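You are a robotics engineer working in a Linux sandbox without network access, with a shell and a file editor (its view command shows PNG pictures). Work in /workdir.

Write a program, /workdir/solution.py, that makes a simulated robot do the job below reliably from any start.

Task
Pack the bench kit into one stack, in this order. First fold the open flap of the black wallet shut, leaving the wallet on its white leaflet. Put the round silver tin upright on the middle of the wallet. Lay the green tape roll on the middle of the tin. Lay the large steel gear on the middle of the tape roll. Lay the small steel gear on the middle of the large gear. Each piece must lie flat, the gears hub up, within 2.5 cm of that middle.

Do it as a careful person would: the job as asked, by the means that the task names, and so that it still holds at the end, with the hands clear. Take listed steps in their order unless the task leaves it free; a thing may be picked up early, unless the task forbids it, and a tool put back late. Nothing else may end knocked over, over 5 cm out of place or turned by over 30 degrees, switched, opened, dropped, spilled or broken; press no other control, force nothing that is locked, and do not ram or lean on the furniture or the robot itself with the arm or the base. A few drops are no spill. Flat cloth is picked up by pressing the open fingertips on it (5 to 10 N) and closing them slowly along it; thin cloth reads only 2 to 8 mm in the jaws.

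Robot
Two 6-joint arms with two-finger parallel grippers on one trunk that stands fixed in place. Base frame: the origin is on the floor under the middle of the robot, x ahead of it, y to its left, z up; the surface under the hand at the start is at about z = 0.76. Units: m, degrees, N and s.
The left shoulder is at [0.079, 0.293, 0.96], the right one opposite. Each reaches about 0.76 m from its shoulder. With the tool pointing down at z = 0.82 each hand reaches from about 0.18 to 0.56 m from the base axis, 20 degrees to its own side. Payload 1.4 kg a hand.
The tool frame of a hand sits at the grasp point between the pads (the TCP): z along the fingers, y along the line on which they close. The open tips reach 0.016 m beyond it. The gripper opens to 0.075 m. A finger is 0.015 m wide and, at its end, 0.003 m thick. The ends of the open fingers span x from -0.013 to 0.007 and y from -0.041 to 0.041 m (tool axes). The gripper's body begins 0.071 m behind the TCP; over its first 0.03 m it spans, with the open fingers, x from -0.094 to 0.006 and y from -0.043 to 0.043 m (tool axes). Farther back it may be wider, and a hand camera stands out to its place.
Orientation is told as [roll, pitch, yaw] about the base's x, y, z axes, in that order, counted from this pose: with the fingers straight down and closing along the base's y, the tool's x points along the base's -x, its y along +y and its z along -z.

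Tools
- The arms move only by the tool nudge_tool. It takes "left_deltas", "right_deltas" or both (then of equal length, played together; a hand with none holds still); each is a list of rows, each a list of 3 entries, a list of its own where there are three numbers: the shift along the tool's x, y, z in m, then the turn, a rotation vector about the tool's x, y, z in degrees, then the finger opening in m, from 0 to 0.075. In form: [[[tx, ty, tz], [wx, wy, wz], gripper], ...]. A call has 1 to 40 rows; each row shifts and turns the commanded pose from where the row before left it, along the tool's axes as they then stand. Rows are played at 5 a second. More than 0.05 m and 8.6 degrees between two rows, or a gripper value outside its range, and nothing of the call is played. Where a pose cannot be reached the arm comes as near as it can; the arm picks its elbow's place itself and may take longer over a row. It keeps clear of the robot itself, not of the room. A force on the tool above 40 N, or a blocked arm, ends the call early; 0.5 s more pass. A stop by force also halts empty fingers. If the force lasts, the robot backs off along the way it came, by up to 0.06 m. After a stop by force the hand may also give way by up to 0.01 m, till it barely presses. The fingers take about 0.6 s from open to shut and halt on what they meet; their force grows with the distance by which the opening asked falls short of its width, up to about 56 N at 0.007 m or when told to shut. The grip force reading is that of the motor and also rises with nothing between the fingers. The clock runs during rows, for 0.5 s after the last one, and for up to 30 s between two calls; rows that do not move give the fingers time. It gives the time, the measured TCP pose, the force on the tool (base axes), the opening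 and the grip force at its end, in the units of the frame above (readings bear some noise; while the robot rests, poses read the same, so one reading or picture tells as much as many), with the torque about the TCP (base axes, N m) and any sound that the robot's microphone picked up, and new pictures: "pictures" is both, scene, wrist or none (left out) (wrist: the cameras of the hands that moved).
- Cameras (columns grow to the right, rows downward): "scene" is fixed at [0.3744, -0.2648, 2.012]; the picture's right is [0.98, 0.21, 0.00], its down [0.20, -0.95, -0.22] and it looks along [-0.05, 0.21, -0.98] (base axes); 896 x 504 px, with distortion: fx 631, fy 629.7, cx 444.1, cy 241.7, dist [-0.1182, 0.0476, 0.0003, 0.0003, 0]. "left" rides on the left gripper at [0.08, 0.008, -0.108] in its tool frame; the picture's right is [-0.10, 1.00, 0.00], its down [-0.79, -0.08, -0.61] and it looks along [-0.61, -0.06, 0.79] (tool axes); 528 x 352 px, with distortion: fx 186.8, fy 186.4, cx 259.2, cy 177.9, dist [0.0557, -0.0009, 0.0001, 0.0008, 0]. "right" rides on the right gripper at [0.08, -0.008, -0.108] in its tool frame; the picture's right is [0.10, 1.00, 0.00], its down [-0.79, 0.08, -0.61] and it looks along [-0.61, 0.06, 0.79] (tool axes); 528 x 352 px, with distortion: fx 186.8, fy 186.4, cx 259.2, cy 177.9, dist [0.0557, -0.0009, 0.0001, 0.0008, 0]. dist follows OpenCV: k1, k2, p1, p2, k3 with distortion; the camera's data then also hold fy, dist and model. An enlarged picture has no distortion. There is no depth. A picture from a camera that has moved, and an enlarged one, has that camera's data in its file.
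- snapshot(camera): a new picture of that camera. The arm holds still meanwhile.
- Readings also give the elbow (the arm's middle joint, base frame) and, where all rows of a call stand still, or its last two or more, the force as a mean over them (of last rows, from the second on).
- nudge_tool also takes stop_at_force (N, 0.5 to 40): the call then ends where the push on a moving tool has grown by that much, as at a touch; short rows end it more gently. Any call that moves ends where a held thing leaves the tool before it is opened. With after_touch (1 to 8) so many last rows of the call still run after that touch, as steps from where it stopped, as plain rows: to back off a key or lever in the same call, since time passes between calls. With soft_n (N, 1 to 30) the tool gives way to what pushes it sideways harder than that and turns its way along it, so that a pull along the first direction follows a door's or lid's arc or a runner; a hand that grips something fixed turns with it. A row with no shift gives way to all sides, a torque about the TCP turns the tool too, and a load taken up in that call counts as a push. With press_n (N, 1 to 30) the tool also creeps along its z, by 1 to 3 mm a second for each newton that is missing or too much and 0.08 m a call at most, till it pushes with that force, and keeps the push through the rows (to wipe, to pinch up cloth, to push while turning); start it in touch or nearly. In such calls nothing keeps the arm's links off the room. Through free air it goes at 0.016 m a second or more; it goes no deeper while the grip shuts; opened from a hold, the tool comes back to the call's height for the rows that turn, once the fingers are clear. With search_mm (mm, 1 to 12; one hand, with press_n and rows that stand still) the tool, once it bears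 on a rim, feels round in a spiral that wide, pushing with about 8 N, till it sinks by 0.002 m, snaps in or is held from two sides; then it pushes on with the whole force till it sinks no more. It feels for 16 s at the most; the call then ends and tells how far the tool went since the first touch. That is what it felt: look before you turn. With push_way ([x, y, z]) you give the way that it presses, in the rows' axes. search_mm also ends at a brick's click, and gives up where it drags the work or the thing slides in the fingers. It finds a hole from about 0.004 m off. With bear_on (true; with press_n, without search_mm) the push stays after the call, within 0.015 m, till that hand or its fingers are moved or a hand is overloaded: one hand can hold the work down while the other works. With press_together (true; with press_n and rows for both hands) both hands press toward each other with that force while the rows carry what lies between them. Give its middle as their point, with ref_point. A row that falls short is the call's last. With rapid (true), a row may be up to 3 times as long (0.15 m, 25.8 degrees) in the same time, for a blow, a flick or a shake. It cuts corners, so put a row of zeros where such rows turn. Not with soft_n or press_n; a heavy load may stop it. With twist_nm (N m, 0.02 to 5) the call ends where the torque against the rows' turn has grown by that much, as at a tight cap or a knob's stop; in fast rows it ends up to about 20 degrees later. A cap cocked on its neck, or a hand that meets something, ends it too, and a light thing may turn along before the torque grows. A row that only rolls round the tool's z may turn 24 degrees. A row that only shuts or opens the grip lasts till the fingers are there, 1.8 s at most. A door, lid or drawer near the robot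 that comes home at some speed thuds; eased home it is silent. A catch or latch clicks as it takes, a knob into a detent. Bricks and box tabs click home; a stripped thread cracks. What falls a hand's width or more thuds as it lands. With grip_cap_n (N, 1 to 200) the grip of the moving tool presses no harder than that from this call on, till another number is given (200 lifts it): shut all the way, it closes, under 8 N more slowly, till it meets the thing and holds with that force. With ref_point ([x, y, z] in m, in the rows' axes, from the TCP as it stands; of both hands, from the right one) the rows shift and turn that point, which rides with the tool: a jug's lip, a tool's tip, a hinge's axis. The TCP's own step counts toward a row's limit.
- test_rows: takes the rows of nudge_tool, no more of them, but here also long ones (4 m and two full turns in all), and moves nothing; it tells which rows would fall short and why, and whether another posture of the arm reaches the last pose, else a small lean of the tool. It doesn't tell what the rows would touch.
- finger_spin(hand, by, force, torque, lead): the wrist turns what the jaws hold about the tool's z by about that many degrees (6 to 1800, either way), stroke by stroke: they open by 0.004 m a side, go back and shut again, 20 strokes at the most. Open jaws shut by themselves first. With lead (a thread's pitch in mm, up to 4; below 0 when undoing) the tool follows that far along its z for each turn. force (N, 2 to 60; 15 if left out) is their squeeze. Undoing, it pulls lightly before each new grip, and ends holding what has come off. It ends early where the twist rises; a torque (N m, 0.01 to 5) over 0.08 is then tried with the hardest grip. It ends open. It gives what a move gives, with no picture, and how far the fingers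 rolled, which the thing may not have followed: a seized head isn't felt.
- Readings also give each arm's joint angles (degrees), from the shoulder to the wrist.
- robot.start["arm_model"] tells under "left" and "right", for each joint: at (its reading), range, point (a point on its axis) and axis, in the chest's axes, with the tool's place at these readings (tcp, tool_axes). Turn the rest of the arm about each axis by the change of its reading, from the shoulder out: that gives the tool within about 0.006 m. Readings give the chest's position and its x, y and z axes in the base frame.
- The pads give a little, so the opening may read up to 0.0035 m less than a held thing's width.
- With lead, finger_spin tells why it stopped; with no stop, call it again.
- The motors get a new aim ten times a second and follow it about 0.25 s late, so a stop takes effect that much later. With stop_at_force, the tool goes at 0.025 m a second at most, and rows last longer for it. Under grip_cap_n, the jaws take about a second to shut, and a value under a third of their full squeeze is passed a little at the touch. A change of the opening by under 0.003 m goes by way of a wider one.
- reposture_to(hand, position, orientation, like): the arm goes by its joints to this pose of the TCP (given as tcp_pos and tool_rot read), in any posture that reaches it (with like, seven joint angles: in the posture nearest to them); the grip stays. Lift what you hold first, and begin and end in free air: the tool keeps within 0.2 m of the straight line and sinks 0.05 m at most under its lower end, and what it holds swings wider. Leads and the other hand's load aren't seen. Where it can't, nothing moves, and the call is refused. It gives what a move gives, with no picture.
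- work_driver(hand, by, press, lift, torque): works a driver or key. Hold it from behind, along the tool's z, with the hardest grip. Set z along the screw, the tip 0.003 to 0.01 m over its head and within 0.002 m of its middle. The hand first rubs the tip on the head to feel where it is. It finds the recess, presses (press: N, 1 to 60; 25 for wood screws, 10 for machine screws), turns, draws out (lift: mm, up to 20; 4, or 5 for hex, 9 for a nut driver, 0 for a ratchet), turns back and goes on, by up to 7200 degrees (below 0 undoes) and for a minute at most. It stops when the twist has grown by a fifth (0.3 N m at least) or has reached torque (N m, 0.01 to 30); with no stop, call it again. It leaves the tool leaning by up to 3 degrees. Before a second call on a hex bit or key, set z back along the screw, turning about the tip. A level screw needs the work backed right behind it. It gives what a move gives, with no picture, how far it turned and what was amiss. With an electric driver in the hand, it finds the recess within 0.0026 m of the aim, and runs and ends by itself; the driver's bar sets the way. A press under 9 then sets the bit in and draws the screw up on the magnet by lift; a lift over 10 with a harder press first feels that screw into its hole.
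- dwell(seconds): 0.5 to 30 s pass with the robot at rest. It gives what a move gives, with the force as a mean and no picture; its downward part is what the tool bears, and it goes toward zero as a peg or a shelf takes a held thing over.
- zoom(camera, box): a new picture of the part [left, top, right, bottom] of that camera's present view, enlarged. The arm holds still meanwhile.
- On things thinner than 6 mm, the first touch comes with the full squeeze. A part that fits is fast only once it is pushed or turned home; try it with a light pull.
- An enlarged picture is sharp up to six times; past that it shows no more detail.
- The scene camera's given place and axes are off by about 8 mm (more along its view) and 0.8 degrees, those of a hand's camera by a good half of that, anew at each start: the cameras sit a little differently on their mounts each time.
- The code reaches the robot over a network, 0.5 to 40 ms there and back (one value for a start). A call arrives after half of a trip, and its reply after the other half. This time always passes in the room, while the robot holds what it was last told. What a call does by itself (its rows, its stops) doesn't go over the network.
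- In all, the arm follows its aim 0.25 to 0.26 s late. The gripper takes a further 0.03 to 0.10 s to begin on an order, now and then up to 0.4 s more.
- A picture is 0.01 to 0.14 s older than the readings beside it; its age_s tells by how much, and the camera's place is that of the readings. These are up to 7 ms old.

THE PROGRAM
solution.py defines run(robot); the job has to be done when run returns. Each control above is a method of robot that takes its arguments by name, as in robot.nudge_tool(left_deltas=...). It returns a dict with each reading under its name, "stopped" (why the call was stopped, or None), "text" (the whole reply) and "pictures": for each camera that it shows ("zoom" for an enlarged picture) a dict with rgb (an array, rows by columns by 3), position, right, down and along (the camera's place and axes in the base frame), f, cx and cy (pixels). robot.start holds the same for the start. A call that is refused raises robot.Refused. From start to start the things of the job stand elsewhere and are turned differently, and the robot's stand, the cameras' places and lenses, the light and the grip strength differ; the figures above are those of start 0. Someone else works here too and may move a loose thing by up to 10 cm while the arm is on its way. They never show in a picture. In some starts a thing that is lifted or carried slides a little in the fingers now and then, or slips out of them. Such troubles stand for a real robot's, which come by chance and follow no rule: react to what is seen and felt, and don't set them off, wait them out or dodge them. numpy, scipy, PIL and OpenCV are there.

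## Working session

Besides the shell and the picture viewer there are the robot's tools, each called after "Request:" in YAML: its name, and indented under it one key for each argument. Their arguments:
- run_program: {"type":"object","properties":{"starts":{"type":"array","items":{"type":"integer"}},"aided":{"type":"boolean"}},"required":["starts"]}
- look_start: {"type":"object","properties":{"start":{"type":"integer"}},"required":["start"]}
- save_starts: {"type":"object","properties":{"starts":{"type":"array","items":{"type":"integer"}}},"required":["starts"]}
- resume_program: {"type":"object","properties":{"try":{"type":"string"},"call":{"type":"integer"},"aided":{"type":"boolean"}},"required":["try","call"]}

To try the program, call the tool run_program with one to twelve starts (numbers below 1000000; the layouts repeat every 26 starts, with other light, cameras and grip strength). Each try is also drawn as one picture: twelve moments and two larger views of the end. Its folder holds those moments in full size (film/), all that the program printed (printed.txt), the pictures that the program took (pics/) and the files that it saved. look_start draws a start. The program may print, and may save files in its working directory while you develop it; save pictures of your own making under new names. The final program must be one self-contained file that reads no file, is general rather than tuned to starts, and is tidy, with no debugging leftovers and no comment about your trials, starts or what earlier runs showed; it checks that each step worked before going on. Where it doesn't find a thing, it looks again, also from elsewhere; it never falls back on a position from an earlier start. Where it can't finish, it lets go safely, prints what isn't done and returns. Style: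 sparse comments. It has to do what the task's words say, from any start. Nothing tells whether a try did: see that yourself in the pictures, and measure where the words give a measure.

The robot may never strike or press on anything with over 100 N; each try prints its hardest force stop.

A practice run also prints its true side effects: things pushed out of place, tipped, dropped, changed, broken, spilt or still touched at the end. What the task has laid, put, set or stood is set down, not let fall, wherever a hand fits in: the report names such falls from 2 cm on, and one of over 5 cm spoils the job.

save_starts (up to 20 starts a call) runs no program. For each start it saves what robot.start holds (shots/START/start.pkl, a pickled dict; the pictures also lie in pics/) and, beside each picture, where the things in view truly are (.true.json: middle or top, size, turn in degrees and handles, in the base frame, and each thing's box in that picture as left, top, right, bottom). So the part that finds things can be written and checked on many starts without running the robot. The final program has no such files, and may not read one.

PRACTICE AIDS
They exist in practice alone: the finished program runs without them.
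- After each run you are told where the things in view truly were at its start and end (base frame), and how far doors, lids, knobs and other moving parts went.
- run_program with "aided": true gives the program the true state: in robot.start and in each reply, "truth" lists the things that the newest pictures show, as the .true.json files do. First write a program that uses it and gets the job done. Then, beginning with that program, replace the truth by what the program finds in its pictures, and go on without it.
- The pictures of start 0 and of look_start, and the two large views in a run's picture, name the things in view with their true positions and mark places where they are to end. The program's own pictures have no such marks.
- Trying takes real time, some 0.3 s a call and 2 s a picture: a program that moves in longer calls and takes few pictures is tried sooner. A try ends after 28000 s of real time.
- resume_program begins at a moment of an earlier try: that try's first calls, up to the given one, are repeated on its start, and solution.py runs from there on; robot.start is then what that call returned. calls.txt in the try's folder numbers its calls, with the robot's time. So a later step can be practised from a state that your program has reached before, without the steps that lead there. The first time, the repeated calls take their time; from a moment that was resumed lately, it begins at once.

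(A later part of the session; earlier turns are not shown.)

```bash
cd /workdir && cat task.py
```

```text
from eyes import *

CORNER = np.array([0.0065, 0, 0.0155])
TIP_GAP = {TIN: 0.008, TAPE: 0.004, LARGE: 0.0012, SMALL: 0.0012}


def grip_pose(piece, foot, heading, tilt):
    """The hand's pose for holding a piece that stands at foot."""
    axes = tool_axes(heading, tilt)
    pos = foot - axes @ [-0.002, 0, 0.008 if piece.teeth else 0.002]
    return Pose([*pos[:2], foot[2] + TIP_GAP[piece] - (axes @ CORNER)[2]], axes)


def forward_of(pose):
    return unit(np.cross(pose.axes[:, 1], UP))


def lookout(grip):
    """Where the hand's camera has a good view of what is to be gripped."""
    return moved(grip, 0.075 * UP - 0.02 * forward_of(grip))


def plan_grip(arms, piece, foot, seat, ground, failed):
    """The arm, heading and tilts for taking a piece from its foot to a seat without tipping it, or None."""
    plans = []
    for arm, tilt in product(arms, range(6, 49, 3)):
        farthest = seat + arm.drift + 0.01 * unit((seat - arm.chain.points[0]) * [1, 1, 0])
        ends = {extra: grip_pose(piece, farthest, arm.heading(seat), tilt + extra) for extra in (0, 2, 4, 6, 9)}
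        rooms = {extra: arm.chain.margin(end, moved(end, 0.02 * UP)) for extra, end in ends.items()}
        for turned in range(-60, 61, 15) if max(rooms.values()) > 3 else ():
            heading = arm.heading(foot) + turned
            start = grip_pose(piece, foot, heading, tilt)
            near = arm.chain.margin(*(moved(start, arm.drift + up * UP) for up in (0, 0.04)))
            if near > 3:
                cloud = [start.apply(HULL), arm.chain.forearm(start)]
                cloud += [cloud[0] - 0.035 * forward_of(start)] * (piece is TIN)
                outward = turned * arm.chain.points[0][1] < 0
                cost = (ground.risk(np.vstack(cloud)) + np.interp(tilt, [6, 24, 39, 48], [3.6, 0, 3, 8])
                        + abs(turned) * (0.3 if outward else 0.1)
                        + 3 * sum(other is arm and abs(way - heading) < 10 for other, way in failed))
                plans += [(cost + 3 * extra + np.interp(min(near, far), [3, 12, 24], [18, 4, 0]), arm, heading, tilt, extra)
                          for extra, far in rooms.items() if far > 3]
    blocked = set()
    for _, arm, heading, tilt, extra in sorted(plans, key=lambda plan: plan[0]):
        if (arm, heading, tilt) not in blocked:
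            grip = grip_pose(piece, foot + arm.drift - [0.012, 0, 0.003], heading, tilt)
            back = forward_of(grip) * (-0.035 if piece is TIN else 0)
            if arm.reaches(arm.drawn_in(lookout(grip)), arm.drawn_in(moved(grip, back)), arm.drawn_in(grip)):
                return arm, heading, tilt, tilt + extra
            log("   blocked", arm.side, heading - arm.heading(foot), tilt)  #D
            blocked |= {(arm, heading, more) for more in range(tilt, 49)}
    return None


def free_spot(arms, piece, places, ground):
    """A bare spot between known places on the bench that both hands reach well."""
    patch = box_points([-1, -1, 0], [1, 1, 0], 0.25) * (piece.radius + 0.025)
    spots = [np.r_[(a + t * (b - a))[:2], TABLE] for a, b in product(places, repeat=2) for t in (0, 0.25, 0.5)]
    return min(spots, key=lambda spot: ground.risk(spot + patch)
               + 300 * sum(abs(np.linalg.norm((spot - arm.chain.points[0])[:2]) - 0.45) for arm in arms))


class Folding:
    """Shuts the wallet: one hand pins its base while a finger of the other swings the flap over."""

    def __init__(self, eyes):
        self.eyes, self.arms = eyes, eyes.arms
        self.home = None

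    def run(self):
        angles, pressed, trouble = WIDE_OPEN, False, "it did not stay shut"
        for _ in range(9):
            try:
                wallet = self.eyes.find_wallet(angles)
                arm = min(self.arms, key=lambda arm: np.linalg.norm(wallet.pos - arm.chain.points[0]))
                sight = self.eyes.inspect_wallet(arm, angles)
                if sight.angle > 55:
                    lifter, stroke, sight, holder, until = self.prepare(arm, sight)
                    self.home, angles, pressed = self.home or wallet, ANY_ANGLE, False
                    self.swing(lifter, stroke, sight, holder, until)
                elif sight.angle > (10 if pressed else 4):
                    self.press(arm, sight)
                    pressed = True
                elif not self.restore(arm, sight):
                    return
            except Failed as error:
                fail(error)  #D
                trouble = error
                for arm in self.arms:
                    arm.back_off()
        raise Failed(f"folding the wallet did not work: {trouble}")

    def prepare(self, first, sight):
        """Pin the base and bring the lifting hand next to the flap."""
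        wallet, angle = self.eyes.wallet, sight.angle
        ground = Ground(self.eyes.scene, wallet.pos, wallet.pos)
        for x, radius in ((-0.08, 0.075), (-0.04, 0.075), (0, 0.055), (-0.055 * np.cos(np.radians(angle)), 0.05)):
            ground.clear(wallet.apply(np.array([x, 0, 0])), radius)
        ground.plan.origin += (sight.pose.pos - wallet.pos)[:2]
        stroke, hold, until = plan_fold(self.arms, Pose([*sight.pose.pos[:2], wallet.pos[2]], wallet.axes), angle, ground)
        log(stroke.info, hold and hold.info, until)  #D
        lifter, angles = stroke.arm, [angle - 7, angle, angle + 7]
        other = self.arms[lifter is self.arms[0]]
        if hold:
            lifter.park()
            self.pin(other, (sight if first is other else self.eyes.inspect_wallet(other, angles)).at(hold))
        else:
            other.park()
        lifter.opening = OPEN
        lifter.travel(viewpoint(lifter, sight.at(stroke.entry(angle)[0]), sight.pose, angle, hold, ground))
        sight = self.eyes.see_wallet(lifter, sight.pose, angles, 0.045)
        if sight.score < 0.55:
            raise Failed("the flap is not where it was seen")
        return lifter, stroke, sight, hold and other, until

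    def pin(self, arm, pose, opening=0.0):
        arm.opening = opening
        arm.travel(moved(pose, 0.04 * UP))
        if not arm.lower(pose.pos, 0.015):
            raise Failed("the hand did not meet the wallet")
        arm.press(0.002)
        log("pinned", (arm.pose.pos - pose.pos) * 1e3, arm.force)  #D

    def swing(self, lifter, stroke, sight, holder, until):
        outside, under = (sight.at(pose) for pose in stroke.entry(sight.angle))
        lifter.move(moved(outside, 0.04 * UP), moved(outside, 0.012 * UP))
        lifter.lower(outside.pos)
        peek(self.eyes, self.eyes.wallet.pos, "outside")  #D
        for t in (0.3, 0.6, 0.85, 1):
            lifter.follow(moved(outside, t * (under.pos - outside.pos)))
        log("under", (lifter.pose.pos - under.pos) * 1e3, lifter.force)  #D
        peek(self.eyes, self.eyes.wallet.pos, "under")  #D
        for angle in np.arange(sight.angle, 24, -7):
            if holder and angle < until:
                peek(self.eyes, self.eyes.wallet.pos, "leave")  #D
                holder.withdraw()
                holder = None
            lifter.follow(sight.at(stroke.at(angle, np.interp(angle, [35, 70], [0.01, 0]))))
        lifter.shift(0.03 * UP + 0.02 * sight.pose.axes[:, 0], free=False)

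    def press(self, arm, sight):
        """Ease the half-shut flap home with the fingertips."""
        spots = [sight.pose.apply(flap_frame(a).apply(np.array([0.075, 0, THICK]))) for a in np.linspace(sight.angle, 0, 7)]
        axes = sight.skew.T @ arm.upright([spots[-1], spots[0] + 0.04 * UP])
        poses = [Pose(spot - 0.016 * axes[:, 2], axes) for spot in spots]
        arm.opening = 0.0
        arm.travel(moved(poses[0], 0.03 * UP))
        for pose in poses[:-1]:
            arm.follow(moved(pose, 0.006 * UP))
        arm.lower(poses[-1].pos, 0.015)
        log("pressed", (arm.pose.pos - poses[-1].pos) * 1e3, arm.force)  #D
        arm.shift(0.04 * UP)

    def restore(self, arm, sight):
        """Slide the shut wallet and its leaflet back if the folding has dragged them; False if it has not."""
        wallet, home = self.eyes.wallet, self.home or self.eyes.wallet
        back, spin = home.apply(MIDDLE) - wallet.apply(MIDDLE), turn_of(home.axes @ wallet.axes.T)
        log("dragged", back * 1e3, np.degrees(spin[2]))  #D
        self.home = None
        if np.linalg.norm(back) < 0.028 and abs(spin[2]) < 0.3 or np.linalg.norm(back) > 0.12:
            return False
        middle = sight.pose.apply(MIDDLE)
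        axes = turn(-spin / 2) @ sight.skew.T @ arm.upright([middle, middle + back, middle + 0.05 * UP])
        self.pin(arm, Pose(middle - 0.016 * axes[:, 2], axes), 0.04)
        arm.move(Pose(arm.pose.pos + back, turn(spin) @ arm.axes), step=0.004, free=False)
        arm.shift(0.04 * UP)
        return True


class Carry:
    """Takes one piece to its seat on the stack or, if no hand reaches both, to where the other can take it."""

    def __init__(self, eyes, piece, foot, seat, failed):
        ground = Ground(eyes.scene, eyes.wallet.pos, foot)
        ground.clear(foot, piece.radius + 0.012)
        plan = plan_grip(eyes.arms, piece, foot, seat, ground, failed)
        nearest = min(eyes.arms, key=lambda arm: np.linalg.norm(seat - arm.chain.points[0]))
        self.relay = plan is None or plan[0] is not nearest and plan[3] > plan[2]
        if self.relay:
            seat = free_spot(eyes.arms, piece, [seat, *eyes.places.values()], ground)
            log("RELAY", seat)  #D
            plan = plan_grip(eyes.arms, piece, foot, seat, ground, failed)
            if plan is None or np.linalg.norm(seat - foot) < 0.03:
                raise Failed(f"no hand reaches both the {piece.name} and the stack")
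        self.arm, self.heading, self.tilt, self.end_tilt = plan
        failed.append((self.arm, self.heading))
        log("PLAN", piece.name, self.arm.side, self.heading - self.arm.heading(foot), self.tilt, self.end_tilt)  #D
        self.eyes, self.piece, self.foot, self.seat = eyes, piece, foot + self.arm.drift, seat + self.arm.drift
        self.held = self.taken = None

    def run(self):
        try:
            self.pick()
            if self.relay:
                self.hand_over()
            else:
                self.place()
        except Failed:
            if self.taken:
                self.set_down(self.taken)
            raise
        finally:
            if self.taken:
                self.release()

    def hand_over(self):
        arm, taken = self.arm, self.taken
        spin = turn(np.radians(arm.heading(self.seat) - self.heading) * UP)
        self.set_down(Pose([*self.seat[:2], taken.pos[2]], spin @ taken.axes))
        self.eyes.places[self.piece] = self.seat - arm.drift

    def grip_for(self, sight):
        lean = Pose(sight.pose.pos, turn(righting(UP, sight.pose.axes[:, 2])))
        return sight.command(lean @ grip_pose(self.piece, np.zeros(3), self.heading, self.tilt))

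    def spot(self, guess, within):
        seen = self.eyes.see(self.arm, self.piece, guess, within)
        return seen and level_sight(self.arm, seen)

    def pick(self):
        arm, piece = self.arm, self.piece
        grip = grip_pose(piece, self.foot, self.heading, self.tilt)
        back = -forward_of(grip)
        arm.opening = OPEN
        arm.travel(arm.drawn_in(lookout(grip)))
        sight = self.spot(Pose(self.foot), 0.04)
        if not sight:
            raise Failed(f"the {piece.name} is not where it was seen")
        # The tin only just fits the jaws, so they come at it from behind.
        offset = 0.035 * back + 0.006 * UP if piece is TIN else (piece.height + 0.008) * UP
        ready = moved(self.grip_for(sight), offset)
        arm.move(arm.drawn_in(moved(ready, 0.035 * UP)), ready, step=0.015)
        arm.settle(ready.pos, 0.002, 0.004, 1)
        sight = self.spot(sight.expected(arm), 0.008)
        if not sight:
            raise Failed(f"the {piece.name} has moved")
        grip = self.grip_for(sight)
        if piece is TIN:
            for way in (0.028, 0.018, 0.009, 0):
                arm.settle(grip.pos + way * back, 0.0009, 0.004, 2)
        else:
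            arm.opening = min(OPEN, 2 * piece.radius + 0.018)
            arm.settle(np.r_[grip.pos[:2], arm.pose.pos[2]], 0.002, 0.01, 1)
            arm.lower(grip.pos)
        if arm.pose.pos[2] > grip.pos[2] + 0.0065:
            raise Failed(f"the fingers did not get down beside the {piece.name}")
        log("at grip", (arm.pose.pos - grip.pos) * 1e3, arm.force)  #D
        self.taken, self.held = arm.here, arm.pose.inverse() @ sight.expected(arm)
        self.held.pos[1] = 0
        arm.grip(0, grip_cap_n=35)
        log("gripped", arm.width * 1e3)  #D
        if arm.width > 2 * piece.radius + 0.002:
            arm.shift(0.003 * UP, free=False)
        self.check_grip()
        arm.shift(0.035 * UP, step=0.012)

    def check_grip(self):
        if abs(self.arm.width + 0.0015 - 2 * self.piece.radius) > 0.005:
            raise Failed(f"the {self.piece.name} is not properly in the fingers")

    def look(self, guess, within):
        """Measure the piece in the hand and sight the seat below it, if that shows, in one picture."""
        arm, piece, eyes = self.arm, self.piece, self.eyes
        self.check_grip()
        below = None if piece is TIN else PIECES[PIECES.index(piece) - 1]
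        top = Pose(below.height * UP if below else SEAT)
        under, hanging = guess @ top.inverse(), arm.pose @ self.held
        rim = circle(below.radius + within, 0, 0.02)[:, :3] if below else Wallet(0).slabs[0].apply(Wallet.rim[::9, :3])
        points = np.vstack([under.apply(rim), hanging.apply(circle(piece.radius, piece.face, 0.02)[:, :3])])
        view = eyes.hand_view(arm, points, 0.012 if below else 0.02)
        hanging = eyes.see(arm, piece, hanging, 0.006, view)
        if not hanging:
            raise Failed(f"the {piece.name} has slid too far in the fingers")
        self.held, view.blocker = arm.pose.inverse() @ hanging, (piece, hanging)
        if below:
            seen = eyes.see(arm, below, under, within, view)
            sight = seen and level_sight(arm, seen)
        else:
            sight = eyes.see_wallet(arm, under, [0], within, view)
        if not sight or not below and sight.score < 0.8:
            return None
        sight.pose = sight.pose @ top
        return sight

    def over(self, sight, gap, axes):
        """Where the tool has to be, in that attitude, for the piece to hang that high over its seat."""
        return Pose(sight.pose.pos + gap * UP - sight.skew @ axes @ self.held.pos, axes)

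    def approach(self):
        """Carry the piece to where the camera sees the seat past it."""
        arm, wallet = self.arm, self.eyes.wallet
        end = grip_pose(self.piece, self.seat, arm.heading(self.seat), self.end_tilt)
        # The leaflet curls over the hinge, so from that side only the wallet's far end can be sighted.
        curled = self.piece is TIN and wallet.axes[:, 0] @ forward_of(end) < -0.4
        for height in (0.11, 0.13) if curled else (0.05, 0.1):
            arm.carry(arm.drawn_in(moved(end, height * (UP - 0.03 * (self.end_tilt - 27) * forward_of(end)))))
            sight = self.look(Pose(self.seat, wallet.axes), 0.035)
            if sight:
                drift = (sight.pose.pos - self.seat) * [1, 1, 0]
                arm.drift, self.seat = arm.drift + drift, self.seat + drift
                log("drift", arm.side, arm.drift * 1e3)  #D
                return sight, curled
        raise Failed("the stack is not where it was seen")

    def place(self):
        """Bring the piece to within a hair of its seat; pressing it on would drag the stack."""
        arm, piece, sight, curled = self.arm, self.piece, None, False
        most_aside, most_gap = {TIN: (0.006, 0.0045), SMALL: (0.0035, 0.0027)}.get(piece, (0.005, 0.0035))
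        for _ in range(12):
            if not sight:
                sight, curled = self.approach()
            tip = righting((arm.pose @ self.held).axes[:, 2], sight.expected(arm).axes[:, 2])
            dip = piece.radius * max(0, np.linalg.norm(tip) - 0.06)
            miss = self.over(sight, dip, arm.pose.axes).pos - arm.pose.pos
            aside, level, gap = np.hypot(*miss[:2]), np.linalg.norm(tip) < 0.2, -miss[2]
            log("place", _, "miss", miss * 1e3, "tip", np.degrees(tip)[:2])  #D
            if level and gap < most_gap and aside < most_aside:
                return
            if level and most_gap < gap < 0.026 and aside < 0.007:
                seated = arm.pose.pos + miss
                for height in (0.008, 0.002) if gap > 0.012 else (0.002,):
                    arm.nudge(seated + height * UP)
                most_gap = min(most_gap + 0.0012, 0.009)
            else:
                self.line_up(sight, tip)
            fresh = self.look(sight.expected(arm), 0.008)
            if not curled:
                sight = fresh if fresh and np.linalg.norm(fresh.pose.pos - sight.pose.pos) < 0.01 else None
        raise Failed(f"the {piece.name} could not be lined up with the stack")

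    def line_up(self, sight, tip):
        """Hang the piece a little over its seat, as level as the reach allows."""
        arm = self.arm
        for pitch in sorted(np.linspace(-0.16, 0.16, 17), key=abs):
            axes = turn(tip) @ arm.pose.axes @ turn([0, pitch, 0])
            pose = self.over(sight, 0.017, axes)
            if arm.chain.margin(pose) > 3 and self.over(sight, 0, axes).apply(BODY)[:, 2].min() > TABLE + 0.025:
                break
        else:
            raise Failed(f"the {self.piece.name} cannot be laid level from this grip")
        rise = pose.pos[2] - arm.pose.pos[2]
        between = moved(arm.here, rise * UP) if rise > 0 else moved(pose, -rise / 2 * UP)
        arm.move(between, pose, step=0.01)

    def set_down(self, pose):
        """Stand the piece, if it is still held, where the hand in that pose has it on the bench."""
        arm = self.arm
        arm.grip(0)
        if arm.width > 0.006 and np.linalg.norm(arm.pose.pos - pose.pos) > 0.01:
            arm.move(arm.drawn_in(moved(arm.here, 0.03 * UP)))
            arm.carry(moved(pose, 0.04 * UP))
            arm.lower(pose.pos, 0.008)

    def release(self):
        arm, back = self.arm, -forward_of(self.arm.pose)
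        if arm.width < 0.006:
            arm.back_off()
            return
        arm.grip(max(2 * self.piece.radius, arm.width) + 0.012)
        first = moved(arm.here, 0.006 * UP + 0.03 * back if self.piece is TIN else 0.02 * UP)
        arm.move(first, step=0.006, free=False)
        arm.move(arm.drawn_in(moved(first, 0.035 * UP + 0.02 * back)))


class Job:
    def __init__(self, robot):
        self.arms = [Arm(robot, "left"), Arm(robot, "right")]
        self.arms[1].other, self.arms[0].other = self.arms
        self.eyes = Eyes(robot, self.arms)
        self.done = 0

    def run(self):
        self.eyes.park()
        for arm in self.arms:
            self.eyes.calibrate(arm)
        Folding(self.eyes).run()
        self.done = 1
        self.stack()

    def stack(self):
        laid, trouble, tried = 0, "it did not stay in place", {piece: [] for piece in PIECES}
        for _ in range(14):
            try:
                laid, seat, stray = self.eyes.count_stacked(laid)
                self.done = 1 + laid
                if laid == len(PIECES):
                    return
                piece = PIECES[laid]
                foot = self.eyes.find(piece) if stray is None else stray
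                carry = Carry(self.eyes, piece, foot, seat, tried[piece])
                carry.run()
                laid += not carry.relay
            except Failed as error:
                fail(error)  #D
                trouble = error
                for arm in self.arms:
                    arm.back_off()
        raise Failed(trouble)


def run(robot):
    job = Job(robot)
    try:
        job.run()
        print("The wallet is shut and all four pieces are stacked on it.")
    except Failed as error:
        steps = ["folding the wallet"] + [f"stacking the {piece.name}" for piece in PIECES]
        print(f"Not done: {', '.join(steps[job.done:])} ({error}).")
        for arm in job.arms:
            with suppress(Failed):
                arm.back_off()
                arm.park()
```

```bash
cd /workdir && cat eyes.py && cat dbg.py dev_solution.py
```

```text
from fold import *
from srch import *
from dbg import *  #D

ANY_ANGLE, WIDE_OPEN = range(0, 176, 8), range(96, 176, 8)
SCENE_SPREAD = [0.02, 0.02, 0.001, 0.001, 0.001, 0.2, 0.2]
HAND_SPREAD = [0.04, 0.04, 0.03, 0.08, 0.08, 0.1, 0.2]
AGAIN_SPREAD = [0.003, 0.003, 0.0015, 0.008, 0.008, 0.02, 0.2]
SURE = {TIN: 0.76, TAPE: 0.7, LARGE: 0.36, SMALL: 0.36}
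GOOD = {TIN: 0.74, TAPE: 0.78, LARGE: 0.58, SMALL: 0.6}
STACKED = {TIN: 0.6, TAPE: 0.7, LARGE: 0.5, SMALL: 0.645}
SEAT = MIDDLE - [0.004, 0, 0]
OFF_CENTRE = {TIN: 0.02, TAPE: 0.018, LARGE: 0.015, SMALL: 0.0075}


class Sight:
    """A thing as one hand saw it, and the turn that corrects that hand's reading of its own attitude."""

    def __init__(self, arm, seen, axes):
        self.skew, self.score = axes @ seen.axes.T, seen.score
        self.pose = Pose(arm.pose.pos + self.skew @ (seen.pos - arm.pose.pos), axes)

    def expected(self, arm):
        """How the thing should look from where the hand is now."""
        return Pose(arm.pose.pos + self.skew.T @ (self.pose.pos - arm.pose.pos), self.skew.T @ self.pose.axes)

    def command(self, pose):
        return Pose(pose.pos, self.skew.T @ pose.axes)

    def at(self, local):
        return self.command(self.pose @ local)


def level_sight(arm, seen):
    """A sight of something that lies level, unless it leans by more than the hand can be wrong."""
    lean = righting(seen.axes[:, 2], UP)
    return Sight(arm, seen, turn(lean * (np.linalg.norm(lean) < 0.15)) @ seen.axes)


def at_height(point, view, height):
    """The point slid along the line of sight, along which the scene camera tells little."""
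    return view.pos + (point - view.pos) * (height - view.pos[2]) / (point[2] - view.pos[2])


def grounded(point, view):
    """The point on the bench, unless it clearly lies higher."""
    return point if point[2] > TABLE + 0.013 else at_height(point, view, TABLE)


class Eyes:
    """Finds the things of the job with the scene camera and the hands' cameras."""

    def __init__(self, robot, arms):
        self.robot, self.arms = robot, arms
        self.scene = self.close_up = self.wallet = None
        self.places = {}

    def picture(self, camera):
        return View(self.robot.snapshot(camera=camera)["pictures"][camera])

    def zoom(self, camera, view, points, margin):
        """An enlarged picture of the points, with a margin (m) around them."""
        points = np.atleast_2d(points)
        uv, pad = view.project(points), margin / np.maximum(view.pixel(points), 1e-5)[:, None]
        low, high = np.maximum((uv - pad).min(0), 0), np.minimum((uv + pad).max(0), view.size)
        reach = np.clip(((high - low) / view.size).max(), 0.15, 0.99) * view.size / 2
        centre = np.clip((low + high) / 2, reach, view.size - reach - 1)
        box = [int(v) for v in (*(centre - reach), *(centre + reach))]
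        near = View(self.robot.zoom(camera=camera, box=box)["pictures"]["zoom"])
        near.tint = view.tint if camera == "scene" else near.tint
        return near

    def hand_view(self, arm, points, margin):
        """An enlarged picture from a hand, with its camera's true place and with the fingers masked."""
        lens = arm.pose @ arm.camera
        arm.lens.pos, arm.lens.axes = lens.pos, lens.axes
        view = self.zoom(arm.side, arm.lens, points, margin)
        camera = arm.pose @ arm.mount @ arm.pose.inverse() @ Pose(view.pos, view.axes)
        view.pos, view.axes = camera.pos, camera.axes
        view.mask = np.zeros(view.size[::-1], np.uint8)
        for side in (-1, 1):
            uv = view.project(arm.pose.apply(finger_points(side, arm.width, 0.008)))
            cv2.fillConvexPoly(view.mask, cv2.convexHull(uv.astype(np.int32)), 1)
        return view

    def calibrate(self, arm):
        """Find where the fingers truly are in the hand's camera."""
        arm.lens = self.picture(arm.side)
        arm.camera = arm.pose.inverse() @ Pose(arm.lens.pos, arm.lens.axes)
        fingers = locate_fingers(self.hand_view_plain(arm), arm.pose, arm.width)
        log("fingers", arm.side, fingers.score, arm.pose.local(fingers.pos) * 1e3)  #D
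        if fingers.score > 0.6:
            arm.mount = fingers.inverse() @ arm.pose

    def hand_view_plain(self, arm):
        return self.zoom(arm.side, arm.lens, arm.pose.pos, 0.056)

    def park(self):
        for arm in sorted(self.arms, key=lambda arm: -arm.pose.pos[2]):
            arm.park()

    def survey(self):
        self.park()
        self.scene = self.picture("scene")
        return self.scene

    def lookouts(self):
        """Views of the bench from the hands, for what the scene camera does not show."""
        for arm, heading in product(self.arms, (-40, -5, 30)):
            heading *= 1 if arm.side == "left" else -1
            way = np.array([np.cos(np.radians(heading)), np.sin(np.radians(heading)), 0])
            spot = np.r_[arm.chain.points[0][:2], TABLE] + 0.44 * way
            axes = tool_axes(heading, 12)
            arm.travel(Pose(spot - 0.255 * axes[:, 2], axes))
            yield spot, self.hand_view(arm, spot, 0.13)
            if heading in (30, -30):
                arm.park()

    def best_wallet(self, view, guesses, angles):
        last = self.wallet
        if last:
            guesses = [guess for guess in guesses
                       if guess.axes[:, 0] @ last.axes[:, 0] > 0.6 and np.linalg.norm(guess.pos - last.pos) < 0.18]
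        fits = [fit_wallet(view, guess, angles, 0.016, SCENE_SPREAD, 3) for guess in guesses]
        fits = [pose for pose in fits if pose.score > 0.55 and on_paper(pose, view) > 0.45]
        return max(fits, key=lambda pose: pose.merit + 2 * on_paper(pose, view), default=None)

    def find_wallet(self, angles):
        """The pose of the wallet's hinge on the bench, with the flap's angle."""
        scene = self.survey()
        best = self.wallet and self.best_wallet(scene, [self.wallet], angles)
        if best is None:
            best = (self.best_wallet(scene, wallet_guesses(scene, 3), angles)
                    or self.best_wallet(scene, wallet_guesses(scene, 8), angles))
        elif best.score < 0.85:
            best = self.best_wallet(scene, [best] + wallet_guesses(scene, 8), angles) or best
        if best is None:
            found = (self.best_wallet(view, wallet_guesses(view, 3), angles) for _, view in self.lookouts())
            best = next(filter(None, found), None)
            scene = self.survey()
        if best is None:
            raise Failed("the wallet was not found")
        ends = best.apply(np.array([[-0.06, 0, 0], [0.06 if max(angles) > 90 else -0.05, 0, 0.03]]))
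        self.close_up = self.zoom("scene", scene, ends, 0.085)
        closer = fit_wallet(self.close_up, Pose([*best.pos[:2], TABLE + PIVOT], best.axes), angles, 0.01, SCENE_SPREAD)
        record("scene", self.robot, self.close_up, best, Wallet(closer.angle), closer)  #D
        best = closer if closer.score > 0.6 else best
        level = turn(righting(best.axes[:, 2], UP)) @ best.axes
        self.wallet = Pose([*best.pos[:2], TABLE + PIVOT], level, best.score)
        self.wallet.angle = best.angle
        log("scene wallet", best.score, best.pos, "yaw", np.degrees(np.arctan2(level[1, 0], level[0, 0])), "angle", best.angle)  #D
        return self.wallet

    def see_wallet(self, arm, guess, angles, within, view=None):
        if view is None:
            slabs = [slab for angle in (angles[0], angles[-1], np.mean(angles)) for slab in Wallet(angle).slabs]
            view = self.hand_view(arm, guess.apply(np.vstack([slab.apply(Wallet.rim[::9, :3]) for slab in slabs])), 0.035)
        seen = fit_wallet(view, guess, angles, within, *((HAND_SPREAD, 60) if within > 0.01 else (AGAIN_SPREAD, 8)))
        record("hand", self.robot, view, guess, Wallet(seen.angle), seen, angles, within)  #D
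        sight = Sight(arm, seen, self.wallet.axes)
        sight.angle = seen.angle
        log("wallet", arm.side, seen.score, "off", (seen.pos - guess.pos) * 1e3, "angle", seen.angle, "skew", np.degrees(turn_of(sight.skew)))  #D
        return sight

    def inspect_wallet(self, arm, angles):
        """Take a hand's camera to the wallet and look at all of it."""
        guess = moved(self.wallet, arm.drift)
        middle = guess.apply(MIDDLE * (self.wallet.angle < 100))
        choices = [tool_axes(arm.heading(middle), tilt) for tilt in range(15, 60, 5)]
        poses = [Pose(middle - 0.17 * axes[:, 2] + 0.01 * UP, axes) for axes in choices]
        arm.travel(max(poses, key=lambda pose: min(arm.chain.margin(pose), 6)))
        sight = self.see_wallet(arm, guess, angles, 0.05)
        if sight.score < 0.6:
            raise Failed("the wallet is not where it was seen")
        if sight.score > 0.85 and not 10 < sight.angle < 100:
            arm.drift = (sight.pose.pos - self.wallet.pos) * [1, 1, 0]
            log("drift", arm.side, arm.drift * 1e3)  #D
        return sight

    def find(self, piece):
        """Where a piece stands; the hands have to be out of the way."""
        centres = [np.array([x, y, TABLE]) for x in (0.36, 0.57) for y in np.arange(-0.42, 0.64, 0.21)]
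        centres.sort(key=lambda centre: np.linalg.norm(centre - self.wallet.pos * [0.7, 1, 1]))
        doubtful = []
        for centre in [self.places[piece]] + centres if piece in self.places else centres:
            tile = self.zoom("scene", self.scene, centre, 0.185)
            for other in PIECES:
                if other is piece or other not in self.places:
                    for pose in sightings(other, tile, tile.middle(), 0.36):
                        if pose.score > SURE[other]:
                            self.places[other] = grounded(pose.pos, tile)
                            log("found", other.name, pose.pos, pose.score)  #D
                            if other is piece:
                                return self.places[piece]
                            break
                        doubtful += [pose] * (other is piece)
        doubtful.sort(key=lambda pose: -pose.score)
        closer = ((pose.pos, self.zoom("scene", self.scene, pose.pos, 0.07), 0.04) for pose in doubtful[:4])
        for centre, view, half in chain(closer, ((spot, view, 0.2) for spot, view in self.lookouts())):
            poses = [pose for rise in (0, 0.02) for pose in sightings(piece, view, centre + rise * UP, half + piece.radius)]
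            best = max(poses, key=lambda pose: pose.score, default=Pose(centre))
            log("closer", piece.name, best.pos, best.score)  #D
            if best.score > SURE[piece]:
                self.places[piece] = grounded(best.pos, view)
                return self.places[piece]
        raise Failed(f"the {piece.name} was not found")

    def see(self, arm, piece, guess, within, view=None):
        """A piece's pose as the hand's camera shows it, or None; it looks harder if the first fit is poor."""
        if view is None:
            view = self.hand_view(arm, guess.pos + piece.face / 2 * UP, piece.radius + within + 0.004)
        rough = within > 0.01
        seen = locate(piece, view, guess, within, *((0.08, 0.014, 12) if rough else (0.024, 0.008, 5)))
        if seen.score < GOOD[piece]:
            log("   poor", seen.score)  #D
            wider = locate(piece, view, guess, max(within, 0.016), 0.3, 0.024 if rough else 0.012, 12)
            seen = wider if wider.score > seen.score + 0.04 else seen
        record("piece", self.robot, view, guess, piece, seen, within)  #D
        log("see", piece.name, seen.score, "off", (seen.pos - guess.pos) * 1e3, "lean", np.degrees(righting(UP, seen.axes[:, 2]))[:2])  #D
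        return seen if seen.score > GOOD[piece] - (0.03 if rough else 0.1) else None

    def count_stacked(self, laid):
        """How many pieces lie properly on the wallet, the seat for the next, and that one's place if it is near."""
        middle = self.find_wallet([0]).apply(MIDDLE)
        view, stray = self.close_up, None
        for count in range(min(laid + 1, len(PIECES)), 0, -1):
            piece = PIECES[count - 1]
            floor = middle + sum(lower.height for lower in PIECES[:count - 1]) * UP
            top = locate(piece, view, Pose(floor), 0.035, 0.02, 0.008)
            record("stack", self.robot, view, Pose(floor), piece, top)  #D
            foot = at_height(top.pos, view, floor[2])
            log("stacked?", piece.name, top.score, (foot - middle) * 1e3)  #D
            if top.score < STACKED[piece]:
                stray = view.blocker = None
                continue
            view.blocker = piece, top
            under = middle
            if count > 1:
                below = PIECES[count - 2]
                under = locate(below, view, Pose(floor - below.height * UP), 0.03, 0.02, 0.008)
                log("      on", below.name, under.score, (foot - at_height(under.pos, view, floor[2] - below.height)) * 1e3)  #D
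                under = at_height(under.pos, view, floor[2] - below.height)
            if np.hypot(*(foot - under)[:2]) < OFF_CENTRE[piece]:
                return count, foot + piece.height * UP, stray
            stray = foot
        return 0, self.wallet.apply(SEAT), stray
import pickle, numpy as np, os
from PIL import Image
np.set_printoptions(suppress=True, linewidth=200)
COUNT=[0]; LAST={}
def log(*a):
    print(*[np.round(x, 3 if np.abs(x).max() < 1 else 1) if isinstance(x, (np.ndarray, float)) else x for x in a], flush=True)
def record(kind, robot, view, guess, shape, seen, *more):
    from t_fit import draw
    from vis import Pose
    COUNT[0]+=1
    Image.fromarray(draw(view, shape, seen)).save(f"d{COUNT[0]:02d}_{kind}.jpg", quality=88)
    view.__dict__.pop('edges',None)
    b=view.blocker; view.blocker=b and (b[0].name,b[1])
    pickle.dump((kind,view,guess,getattr(shape,'name',None),seen,more), open(f"r{COUNT[0]:02d}_{kind}.pkl","wb"))
    view.blocker=b
def peek(eyes, spot, tag=''):
    COUNT[0]+=1
    Image.fromarray(eyes.zoom("scene", eyes.scene, spot, 0.15).rgb).save(f"d{COUNT[0]:02d}_peek{tag}.jpg", quality=88)
FAILS=[0]
def fail(error):
    log("FAILED",error); FAILS[0]+=1
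    if FAILS[0]>=LIMIT[0]: raise KeyError('too many failures')
LIMIT=[7]
import sys; sys.path.insert(0,'/workdir')
import task, traceback
def run(robot):
    sys.stdout=open('log.txt','w')
    try: task.run(robot)
    except Exception: print(traceback.format_exc())
    sys.stdout.close(); sys.stdout=sys.__stdout__
```

```bash
cd /workdir && cat arm.py
```

```text
from vis import *

DOWN = np.diag([-1.0, 1.0, -1.0])
OPEN = 0.075
CLEAR = TABLE + 0.235
PARK = np.radians([-70, 5, 92, 62, 90, 0])
STICK = np.radians([0.2, 0, 0.34, 0.2, 0.22, 0.18])
CREEP = 0.1


class Failed(Exception):
    """A step did not work out."""


def tool_axes(heading, tilt, spin=0.0):
    """Fingers pointing down, leaned by tilt toward the heading, then spun about themselves (degrees)."""
    return Rotation.from_euler("ZYZ", [heading, -tilt, spin], degrees=True).as_matrix() @ DOWN


def moved(pose, by):
    return Pose(pose.pos + by, pose.axes)


def cross(a, b):
    return np.array([a[1] * b[2] - a[2] * b[1], a[2] * b[0] - a[0] * b[2], a[0] * b[1] - a[1] * b[0]])


def angle_about(axis, a, b):
    return np.arctan2(axis @ cross(a, b), a @ b - (a @ axis) * (b @ axis))


def finger_points(side, width, step=0.004):
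    points = []
    for z in np.arange(0.016, -0.067, -step):
        thick = np.interp(z, [-0.054, -0.014, 0.016], [0.026, 0.006, 0.0025])
        back = np.interp(z, [-0.052, -0.039, -0.012, 0.016], [-0.095, -0.06, -0.03, -0.004])
        for x in np.linspace(0.0065, back, 2 + int((0.0065 - back) / (2 * step))):
            points += [[x, side * (width / 2 + t), z] for t in (0, thick)]
    return np.array(points)


def box_points(low, high, step=0.025):
    grid = [np.linspace(a, b, 2 + int((b - a) / step)) for a, b in zip(low, high)]
    return np.stack(np.meshgrid(*grid), -1).reshape(-1, 3)


BODY = np.vstack([box_points([-0.095, -0.043, -0.086], [0.006, 0.043, -0.066]),
                  box_points([-0.074, -0.029, -0.21], [-0.016, 0.029, -0.1], 0.03),
                  box_points([-0.01, 0, -0.125], [0.06, 0, -0.125])[::4],
                  box_points([0.071, -0.022, -0.138], [0.101, 0.022, -0.108], 0.05)])


def hand_points(width):
    return np.vstack([finger_points(-1, width, 0.008), finger_points(1, width, 0.008), BODY])


HULL = hand_points(OPEN)


class Chain:
    """Kinematics of an arm with a swivel, three parallel joints and a wrist of two crossing ones."""

    def __init__(self, start, side):
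        model = start["arm_model"][side]
        chest = Pose(start["chest position"], np.array(start["chest axes"]).T)
        used = [i for i, axis in enumerate(model["axis"]) if np.linalg.norm(axis) > 0.5]
        self.zero = np.radians(model["at"])[used]
        self.low, self.high = np.radians(model["range"])[used].T
        points = chest.apply(np.array(model["point"])[used])
        axes = unit(np.array(model["axis"])[used] @ chest.axes.T)
        axes[1:4] = pitch = unit(axes[1] - axes[0] * (axes[0] @ axes[1]))
        axes[4] = unit(axes[4] - pitch * (pitch @ axes[4]))
        axes[5] = unit(axes[5] - axes[4] * (axes[4] @ axes[5]))
        points[4:] = points[5] + axes[5] * (axes[5] @ (points[4] - points[5]))
        self.points, self.axes = points - np.outer((points - points[0]) @ pitch, pitch), axes
        tool = chest @ Pose(model["tcp"], np.array(model["tool_axes"]).T)
        self.tool = Pose(tool.pos, Rotation.from_matrix(tool.axes).as_matrix())

    def links(self, q):
        frames = [Pose([0, 0, 0])]
        for axis, point, angle in zip(self.axes, self.points, q - self.zero):
            spin = turn(axis * angle)
            frames.append(frames[-1] @ Pose(point - spin @ point, spin))
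        return frames[1:]

    def forward(self, q):
        return self.links(q)[-1] @ self.tool

    def forearm(self, pose):
        """Points along the underside of the forearm and wrist."""
        frames = self.links(self.solve(pose)[0])
        elbow, cuff, wrist = (frames[i].apply(self.points[i]) for i in (2, 3, 4))
        line = np.vstack([np.linspace(elbow, cuff, 14), np.linspace(cuff, wrist, 5)]) - 0.03 * UP
        return np.vstack([line + side * frames[0].axes @ self.axes[1] for side in (-0.03, 0, 0.03)])

    def solve(self, pose):
        """Joint angles for a pose, and the room left there (degrees to a limit, or mm of reach)."""
        foot, shoulder, elbow, cuff, wrist, _ = self.points
        swivel, pitch, _, _, yaw, roll = self.axes
        goal = pose.apply(self.tool.local(wrist)) - foot
        first = angle_about(swivel, wrist - foot, goal)
        back = turn(-first * swivel)
        rest = back @ pose.axes @ self.tool.axes.T
        total = angle_about(pitch, cross(pitch, roll), cross(pitch, rest @ roll))
        rest = turn(-total * pitch) @ rest
        fifth = angle_about(yaw, roll, rest @ roll)
        sixth = angle_about(roll, yaw, turn(-fifth * yaw) @ rest @ yaw)
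        span = back @ goal + foot + turn(total * pitch) @ (cuff - wrist) - shoulder
        upper, lower = elbow - shoulder, cuff - elbow
        a, b, c = (np.sqrt(v @ v) for v in (upper, lower, span))
        bend = angle_about(pitch, upper, lower)
        third = np.sign(bend) * np.arccos(np.clip((c * c - a * a - b * b) / (2 * a * b), -1, 0.998)) - bend
        second = angle_about(pitch, upper + turn(third * pitch) @ lower, span)
        q = self.zero + [first, second, third, total - second - third, fifth, sixth]
        q = (q + np.pi) % (2 * np.pi) - np.pi
        return q, min(np.degrees(np.minimum(q - self.low, self.high - q).min()), 700 * (a + b - c))

    def margin(self, *poses):
        return min(self.solve(pose)[1] for pose in poses)

    def sticking(self, q):
        """How far each joint's aim has to lead before it slips; for the shoulder that grows with the reach."""
        wrist = self.forward(q).apply(self.tool.local(self.points[4]))
        return STICK + [0, 0.035 * np.hypot(*(wrist - self.points[1])[:2]), 0, 0, 0, 0]


class Arm:
    def __init__(self, robot, side):
        self.robot, self.side = robot, side
        self.chain = Chain(robot.start, side)
        self.read(robot.start)
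        self.aim, self.bias, self.axes, self.opening = self.q.copy(), np.zeros(3), self.pose.axes, OPEN
        self.mount, self.camera, self.lens = Pose([0, 0, 0]), None, None
        self.drift, self.other = np.zeros(3), None

    def read(self, reply):
        side = self.side
        axes = Rotation.from_euler("xyz", reply[side + "_tool_rot"], degrees=True).as_matrix() @ DOWN
        self.pose = Pose(reply[side + "_tcp_pos"], axes)
        self.q = self.chain.solve(self.pose)[0]
        self.width, self.joints = reply[side + "_gripper_width"], reply[side + "_joint angles"]
        self.force = np.array(reply[side + "_force"])  #D

    @property
    def here(self):
        """The tool's measured place, with the attitude that it was last given."""
        return Pose(self.pose.pos, self.axes)

    def heading(self, point):
        way = point - self.chain.points[0]
        return np.degrees(np.arctan2(way[1], way[0]))

    def rows(self, path):
        poses = [self.chain.forward(q) for q in (self.aim, *path)]
        steps = [a.inverse() @ b for a, b in zip(poses, poses[1:])]
        rows = [[step.pos.tolist(), np.degrees(turn_of(step.axes)).tolist(), float(self.opening)] for step in steps]
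        return {self.side + "_deltas": rows}

    def play(self, path, **options):
        """Send one row for each set of joint angles."""
        path = np.clip(path, self.chain.low + 0.02, self.chain.high - 0.02)
        for first in range(0, len(path), 40):
            part = path[first:first + 40]
            try:
                reply = self.robot.nudge_tool(**self.rows(part), **options)
            except self.robot.Refused as error:
                raise Failed(f"the {self.side} arm refused a move: {error}") from error
            self.read(reply)
            self.aim = part[-1]
            odd = [l for l in reply["text"].splitlines() if not l.startswith(("left_", "right_", "time", "chest", "stops so far")) and "allow a turn" not in l]  #D
            if odd: print("         TEXT", *odd)  #D
            behind_aim = np.linalg.norm(self.chain.forward(self.aim).pos - self.pose.pos)
            if reply["stopped"] or "out of reach" in reply["text"] or behind_aim > 0.05:
                print("STOP", reply["time"], self.width)  #D
                self.other.read(reply)
                for arm in (self, self.other):
                    arm.reset(arm.q)
                raise Failed(f"the {self.side} arm did not get through ({reply['stopped'] or 'held back'})")

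    def reset(self, q):
        """Give a pose outright, since a stop leaves the robot's own aim unknown for both arms."""
        pose = self.chain.forward(q)
        angles = Rotation.from_matrix(pose.axes @ DOWN).as_euler("xyz", degrees=True)
        self.aim, self.axes, self.bias = q.copy(), pose.axes, np.zeros(3)
        with suppress(self.robot.Refused):
            self.read(self.robot.reposture_to(hand=self.side, position=pose.pos.tolist(),
                                              orientation=angles.tolist(), like=list(self.joints)))

    def reaches(self, *poses):
        """Whether the arm can travel to the first pose and on through the others without meeting the robot."""
        goals = [self.chain.solve(pose)[0] for pose in poses]
        with suppress(self.robot.Refused):
            return "fall short" not in self.robot.test_rows(**self.rows(self.way_to(goals[0]) + goals[1:]))["text"]
        return True

    def between(self, goals, step=0.04):
        """Joint angles in short enough steps from the present aim through the goals."""
        path, q = [], self.aim
        for goal in goals:
            poses = [self.chain.forward(q + (goal - q) * t) for t in np.linspace(0, 1, 5)]
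            moves = [a.inverse() @ b for a, b in zip(poses, poses[1:])]
            size = max(max(np.linalg.norm(m.pos) / step, np.linalg.norm(turn_of(m.axes)) / 0.13) for m in moves)
            count = max(1, int(np.ceil(4 * size)))
            path += [q + (goal - q) * (i + 1) / count for i in range(count)]
            q = goal
        return path

    def move(self, *poses, step=0.02, free=True, firm=False):
        """Straight lines through the poses, with the aim ahead by what the joints' friction takes up.

        What a free move misses by is made up for in the following ones. In a firm move, a joint
        that already trails by more than its friction explains keeps that lead.
        """
        path, last, before = [], self.pose, self.q
        offset = self.chain.solve(moved(last, self.bias))[0] - before
        most = self.chain.sticking(before) + 0.02 * firm
        lead = np.clip(self.aim - before - offset, -most, most)
        kept = lead * firm
        for pose in poses:
            spin = turn_of(pose.axes @ last.axes.T)
            count = int(np.ceil(max(np.linalg.norm(pose.pos - last.pos) / step, np.linalg.norm(spin) / 0.1, 1)))
            for t in np.arange(1, count + 1) / count:
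                stop = Pose(last.pos + t * (pose.pos - last.pos), turn(t * spin) @ last.axes)
                q, room = self.chain.solve(stop)
                if room < -4:
                    raise Failed(f"out of the {self.side} arm's reach")
                most = self.chain.sticking(q)
                ahead = np.clip(lead + (1 / CREEP - 1) * (q - before), np.minimum(-most, kept), np.maximum(most, kept))
                if abs(ahead - lead)[1] > 0.006:
                    path.append(before + offset + ahead)
                offset = self.chain.solve(moved(stop, self.bias))[0] - q
                path.append(q + offset + ahead)
                before, lead = q, ahead
            last = pose
        self.play(self.between(path))
        self.axes = self.axes if firm else last.axes
        if free:
            self.bias = np.clip(self.bias + 0.35 * np.clip(last.pos - self.pose.pos, -0.006, 0.006), -0.008, 0.008)
        print("         nudge" if firm else "         move", np.round((self.pose.pos - last.pos) * 1e3, 1), np.round(self.bias * 1e3, 1), "" if free else "c", "lag", np.round(np.degrees(self.aim - self.q)[:4], 2), "lead", np.round(np.degrees(lead)[:4], 2), "room %.0f" % room)  #D

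    def shift(self, by, **options):
        self.move(moved(self.here, by), **options)

    def nudge(self, pos, free=True):
        """A short, slow correction that leaves the attitude as it is."""
        self.move(Pose(pos, self.pose.axes), step=0.0045, free=free, firm=True)

    def settle(self, pos, level=0.001, height=0.002, tries=3):
        """Go to a place, correcting until the soft joints have brought the tool there."""
        for _ in range(tries):
            miss = pos - self.pose.pos
            if np.hypot(*miss[:2]) < level and abs(miss[2]) < height:
                break
            self.nudge(pos)

    def follow(self, pose):
        """One short, slow step that may push something light."""
        self.move(pose, step=0.007, free=False)
        if np.linalg.norm(pose.pos - self.pose.pos) > 0.016:
            raise Failed(f"something is in the way of the {self.side} hand")

    def lower(self, pos, beyond=0.0):
        """Sink to a place and that far beyond it; True if something stalls the tool on the way."""
        short = 0.0
        trace = []  #D
        for _ in range(20):
            height = self.pose.pos[2]
            gap = height - pos[2]
            if gap + beyond < 0.0015:
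                break
            sink = min(gap - 0.008, 0.02) if gap > 0.013 else min(gap + beyond, max(gap, 0.005))
            if short > 0.003:
                sink = min(sink, 0.004)
                self.press(sink)
            else:
                self.nudge(np.r_[pos[:2], height - sink], free=gap > 0.013)
            sunk = height - self.pose.pos[2]
            short = max(short + sink - sunk, 0) if sunk < 0.7 * sink else 0.0
            trace.append("%.1f(%.1f)" % ((self.pose.pos[2] - pos[2]) * 1e3, (sink - sunk) * 1e3))  #D
            if short > 0.009 and sunk < 0.4 * sink:
                print("      stall", *trace, np.round((self.pose.pos - pos)[:2] * 1e3, 1))  #D
                return True
        print("      lower", *trace, np.round((self.pose.pos - pos)[:2] * 1e3, 1))  #D
        return False

    def press(self, depth):
        """Take up the joints' friction and sink the aim in the way that makes a blocked tool push straight down."""
        height = self.chain.forward(self.aim).pos[2]
        slope = np.array([self.chain.forward(self.aim + 1e-4 * e).pos[2] - height for e in np.eye(6)]) / 1e-4
        most = self.chain.sticking(self.q) * (np.abs(slope) > 0.05)
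        slack = -np.sign(slope) * most - np.clip(self.aim - self.q, -most, most)
        self.play([self.aim + slack - depth * slope / (slope @ slope)])

    def grip(self, opening, **options):
        self.opening = float(np.clip(opening, 0, OPEN))
        self.play([self.aim] * 2, **options)

    def drawn_in(self, pose):
        """The pose, moved toward or away from the shoulder as far as the reach demands."""
        inward = unit((self.chain.points[0] - pose.pos) * [1, 1, 0])
        poses = [moved(pose, back * inward) for back in (0, 0.01, 0.02, 0.04, 0.07, 0.1, -0.03, -0.06)]
        return max(poses, key=lambda p: min(self.chain.margin(p), 4))

    def raised(self, q):
        """The joint angles with the shoulder drawn back until the whole hand is clear of the bench's things."""
        while self.chain.forward(q).apply(HULL)[:, 2].min() < CLEAR and q[1] > self.chain.low[1] + 0.1:
            q = q - [0, 0.02, 0, 0, 0, 0]
        return q

    def back_off(self):
        """Lift the fingers off whatever they touch and draw them back along themselves."""
        if self.pose.pos[2] < TABLE + 0.14:
            lifted = self.drawn_in(moved(self.here, 0.025 * UP))
            with suppress(Failed):
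                self.move(lifted, self.drawn_in(moved(lifted, -0.06 * lifted.axes[:, 2])), free=False)

    def way_to(self, q):
        """Rise, cross high above the bench, drawn in if the way round is long, and sink to joint angles."""
        wide = abs(q[0] - self.aim[0]) > 0.7
        stops = [self.raised(self.aim), *(np.r_[a[0], PARK[1:]] for a in (self.aim, q) if wide), self.raised(q)]
        way = [self.raised(a + t * (b - a)) for a, b in zip(stops, stops[1:])
               for t in np.linspace(0, 1, 2 + int(np.abs(b - a).max() / 0.4))[1:]]
        return [stops[0], *way, q]

    def swing(self, q):
        self.play(self.between(self.way_to(q)))
        self.axes = self.chain.forward(q).axes

    @property
    def parked(self):
        return np.abs(self.aim - PARK).max() < 0.01

    def park(self):
        if not self.parked:
            self.swing(PARK)

    def withdraw(self):
        """Park, first swinging away from the other arm while rising."""
        lifted = self.drawn_in(moved(self.here, 0.025 * UP))
        self.move(lifted, free=False)
        self.play(self.between([self.raised(self.aim - [0.3, 0, 0, 0, 0, 0])]))
        self.park()

    def travel(self, pose):
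        """Go to a pose from anywhere; the way down is made in short steps, to notice a touch."""
        if self.chain.margin(pose) < 0:
            raise Failed(f"out of the {self.side} arm's reach")
        if self.parked:
            self.reset(PARK)
        above = self.chain.solve(self.drawn_in(moved(pose, 0.05 * UP)))[0]
        high = self.raised(above)
        self.swing(high)
        count = max(0, 1 + int((self.pose.pos[2] - pose.pos[2] - 0.05) / 0.04))
        for stop in [self.chain.forward(q) for q in np.linspace(high, above, count + 1)[1:]] + [pose]:
            self.move(stop)
            if np.linalg.norm(stop.pos - self.pose.pos) > 0.015:
                self.move(stop, step=0.007, free=False)
            if np.linalg.norm(stop.pos - self.pose.pos) > 0.02:
                raise Failed(f"something is in the way of the {self.side} arm")

    def carry(self, pose):
        """Round the shoulder to a pose, all the way at its height or the present one, whichever is greater."""
        height = max(pose.pos[2], self.pose.pos[2])
        ends = [self.drawn_in(Pose([*p.pos[:2], height], p.axes)) for p in (self.here, pose)]
        first, last = (self.chain.solve(end)[0] for end in ends)
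        count = 2 + int(np.linalg.norm(ends[1].pos - ends[0].pos) / 0.08)
        way = [self.chain.forward(q) for q in np.linspace(first, last, count)]
        self.move(*(Pose([*p.pos[:2], height], p.axes) for p in way), pose)

    def upright(self, points):
        """The least leaning attitude in which the tool comfortably reaches all points."""
        choices = [tool_axes(self.heading(points[0]), tilt) for tilt in range(15, 58, 3)]
        return max(choices, key=lambda axes: min(self.chain.margin(*(Pose(p, axes) for p in points)), 20))
```

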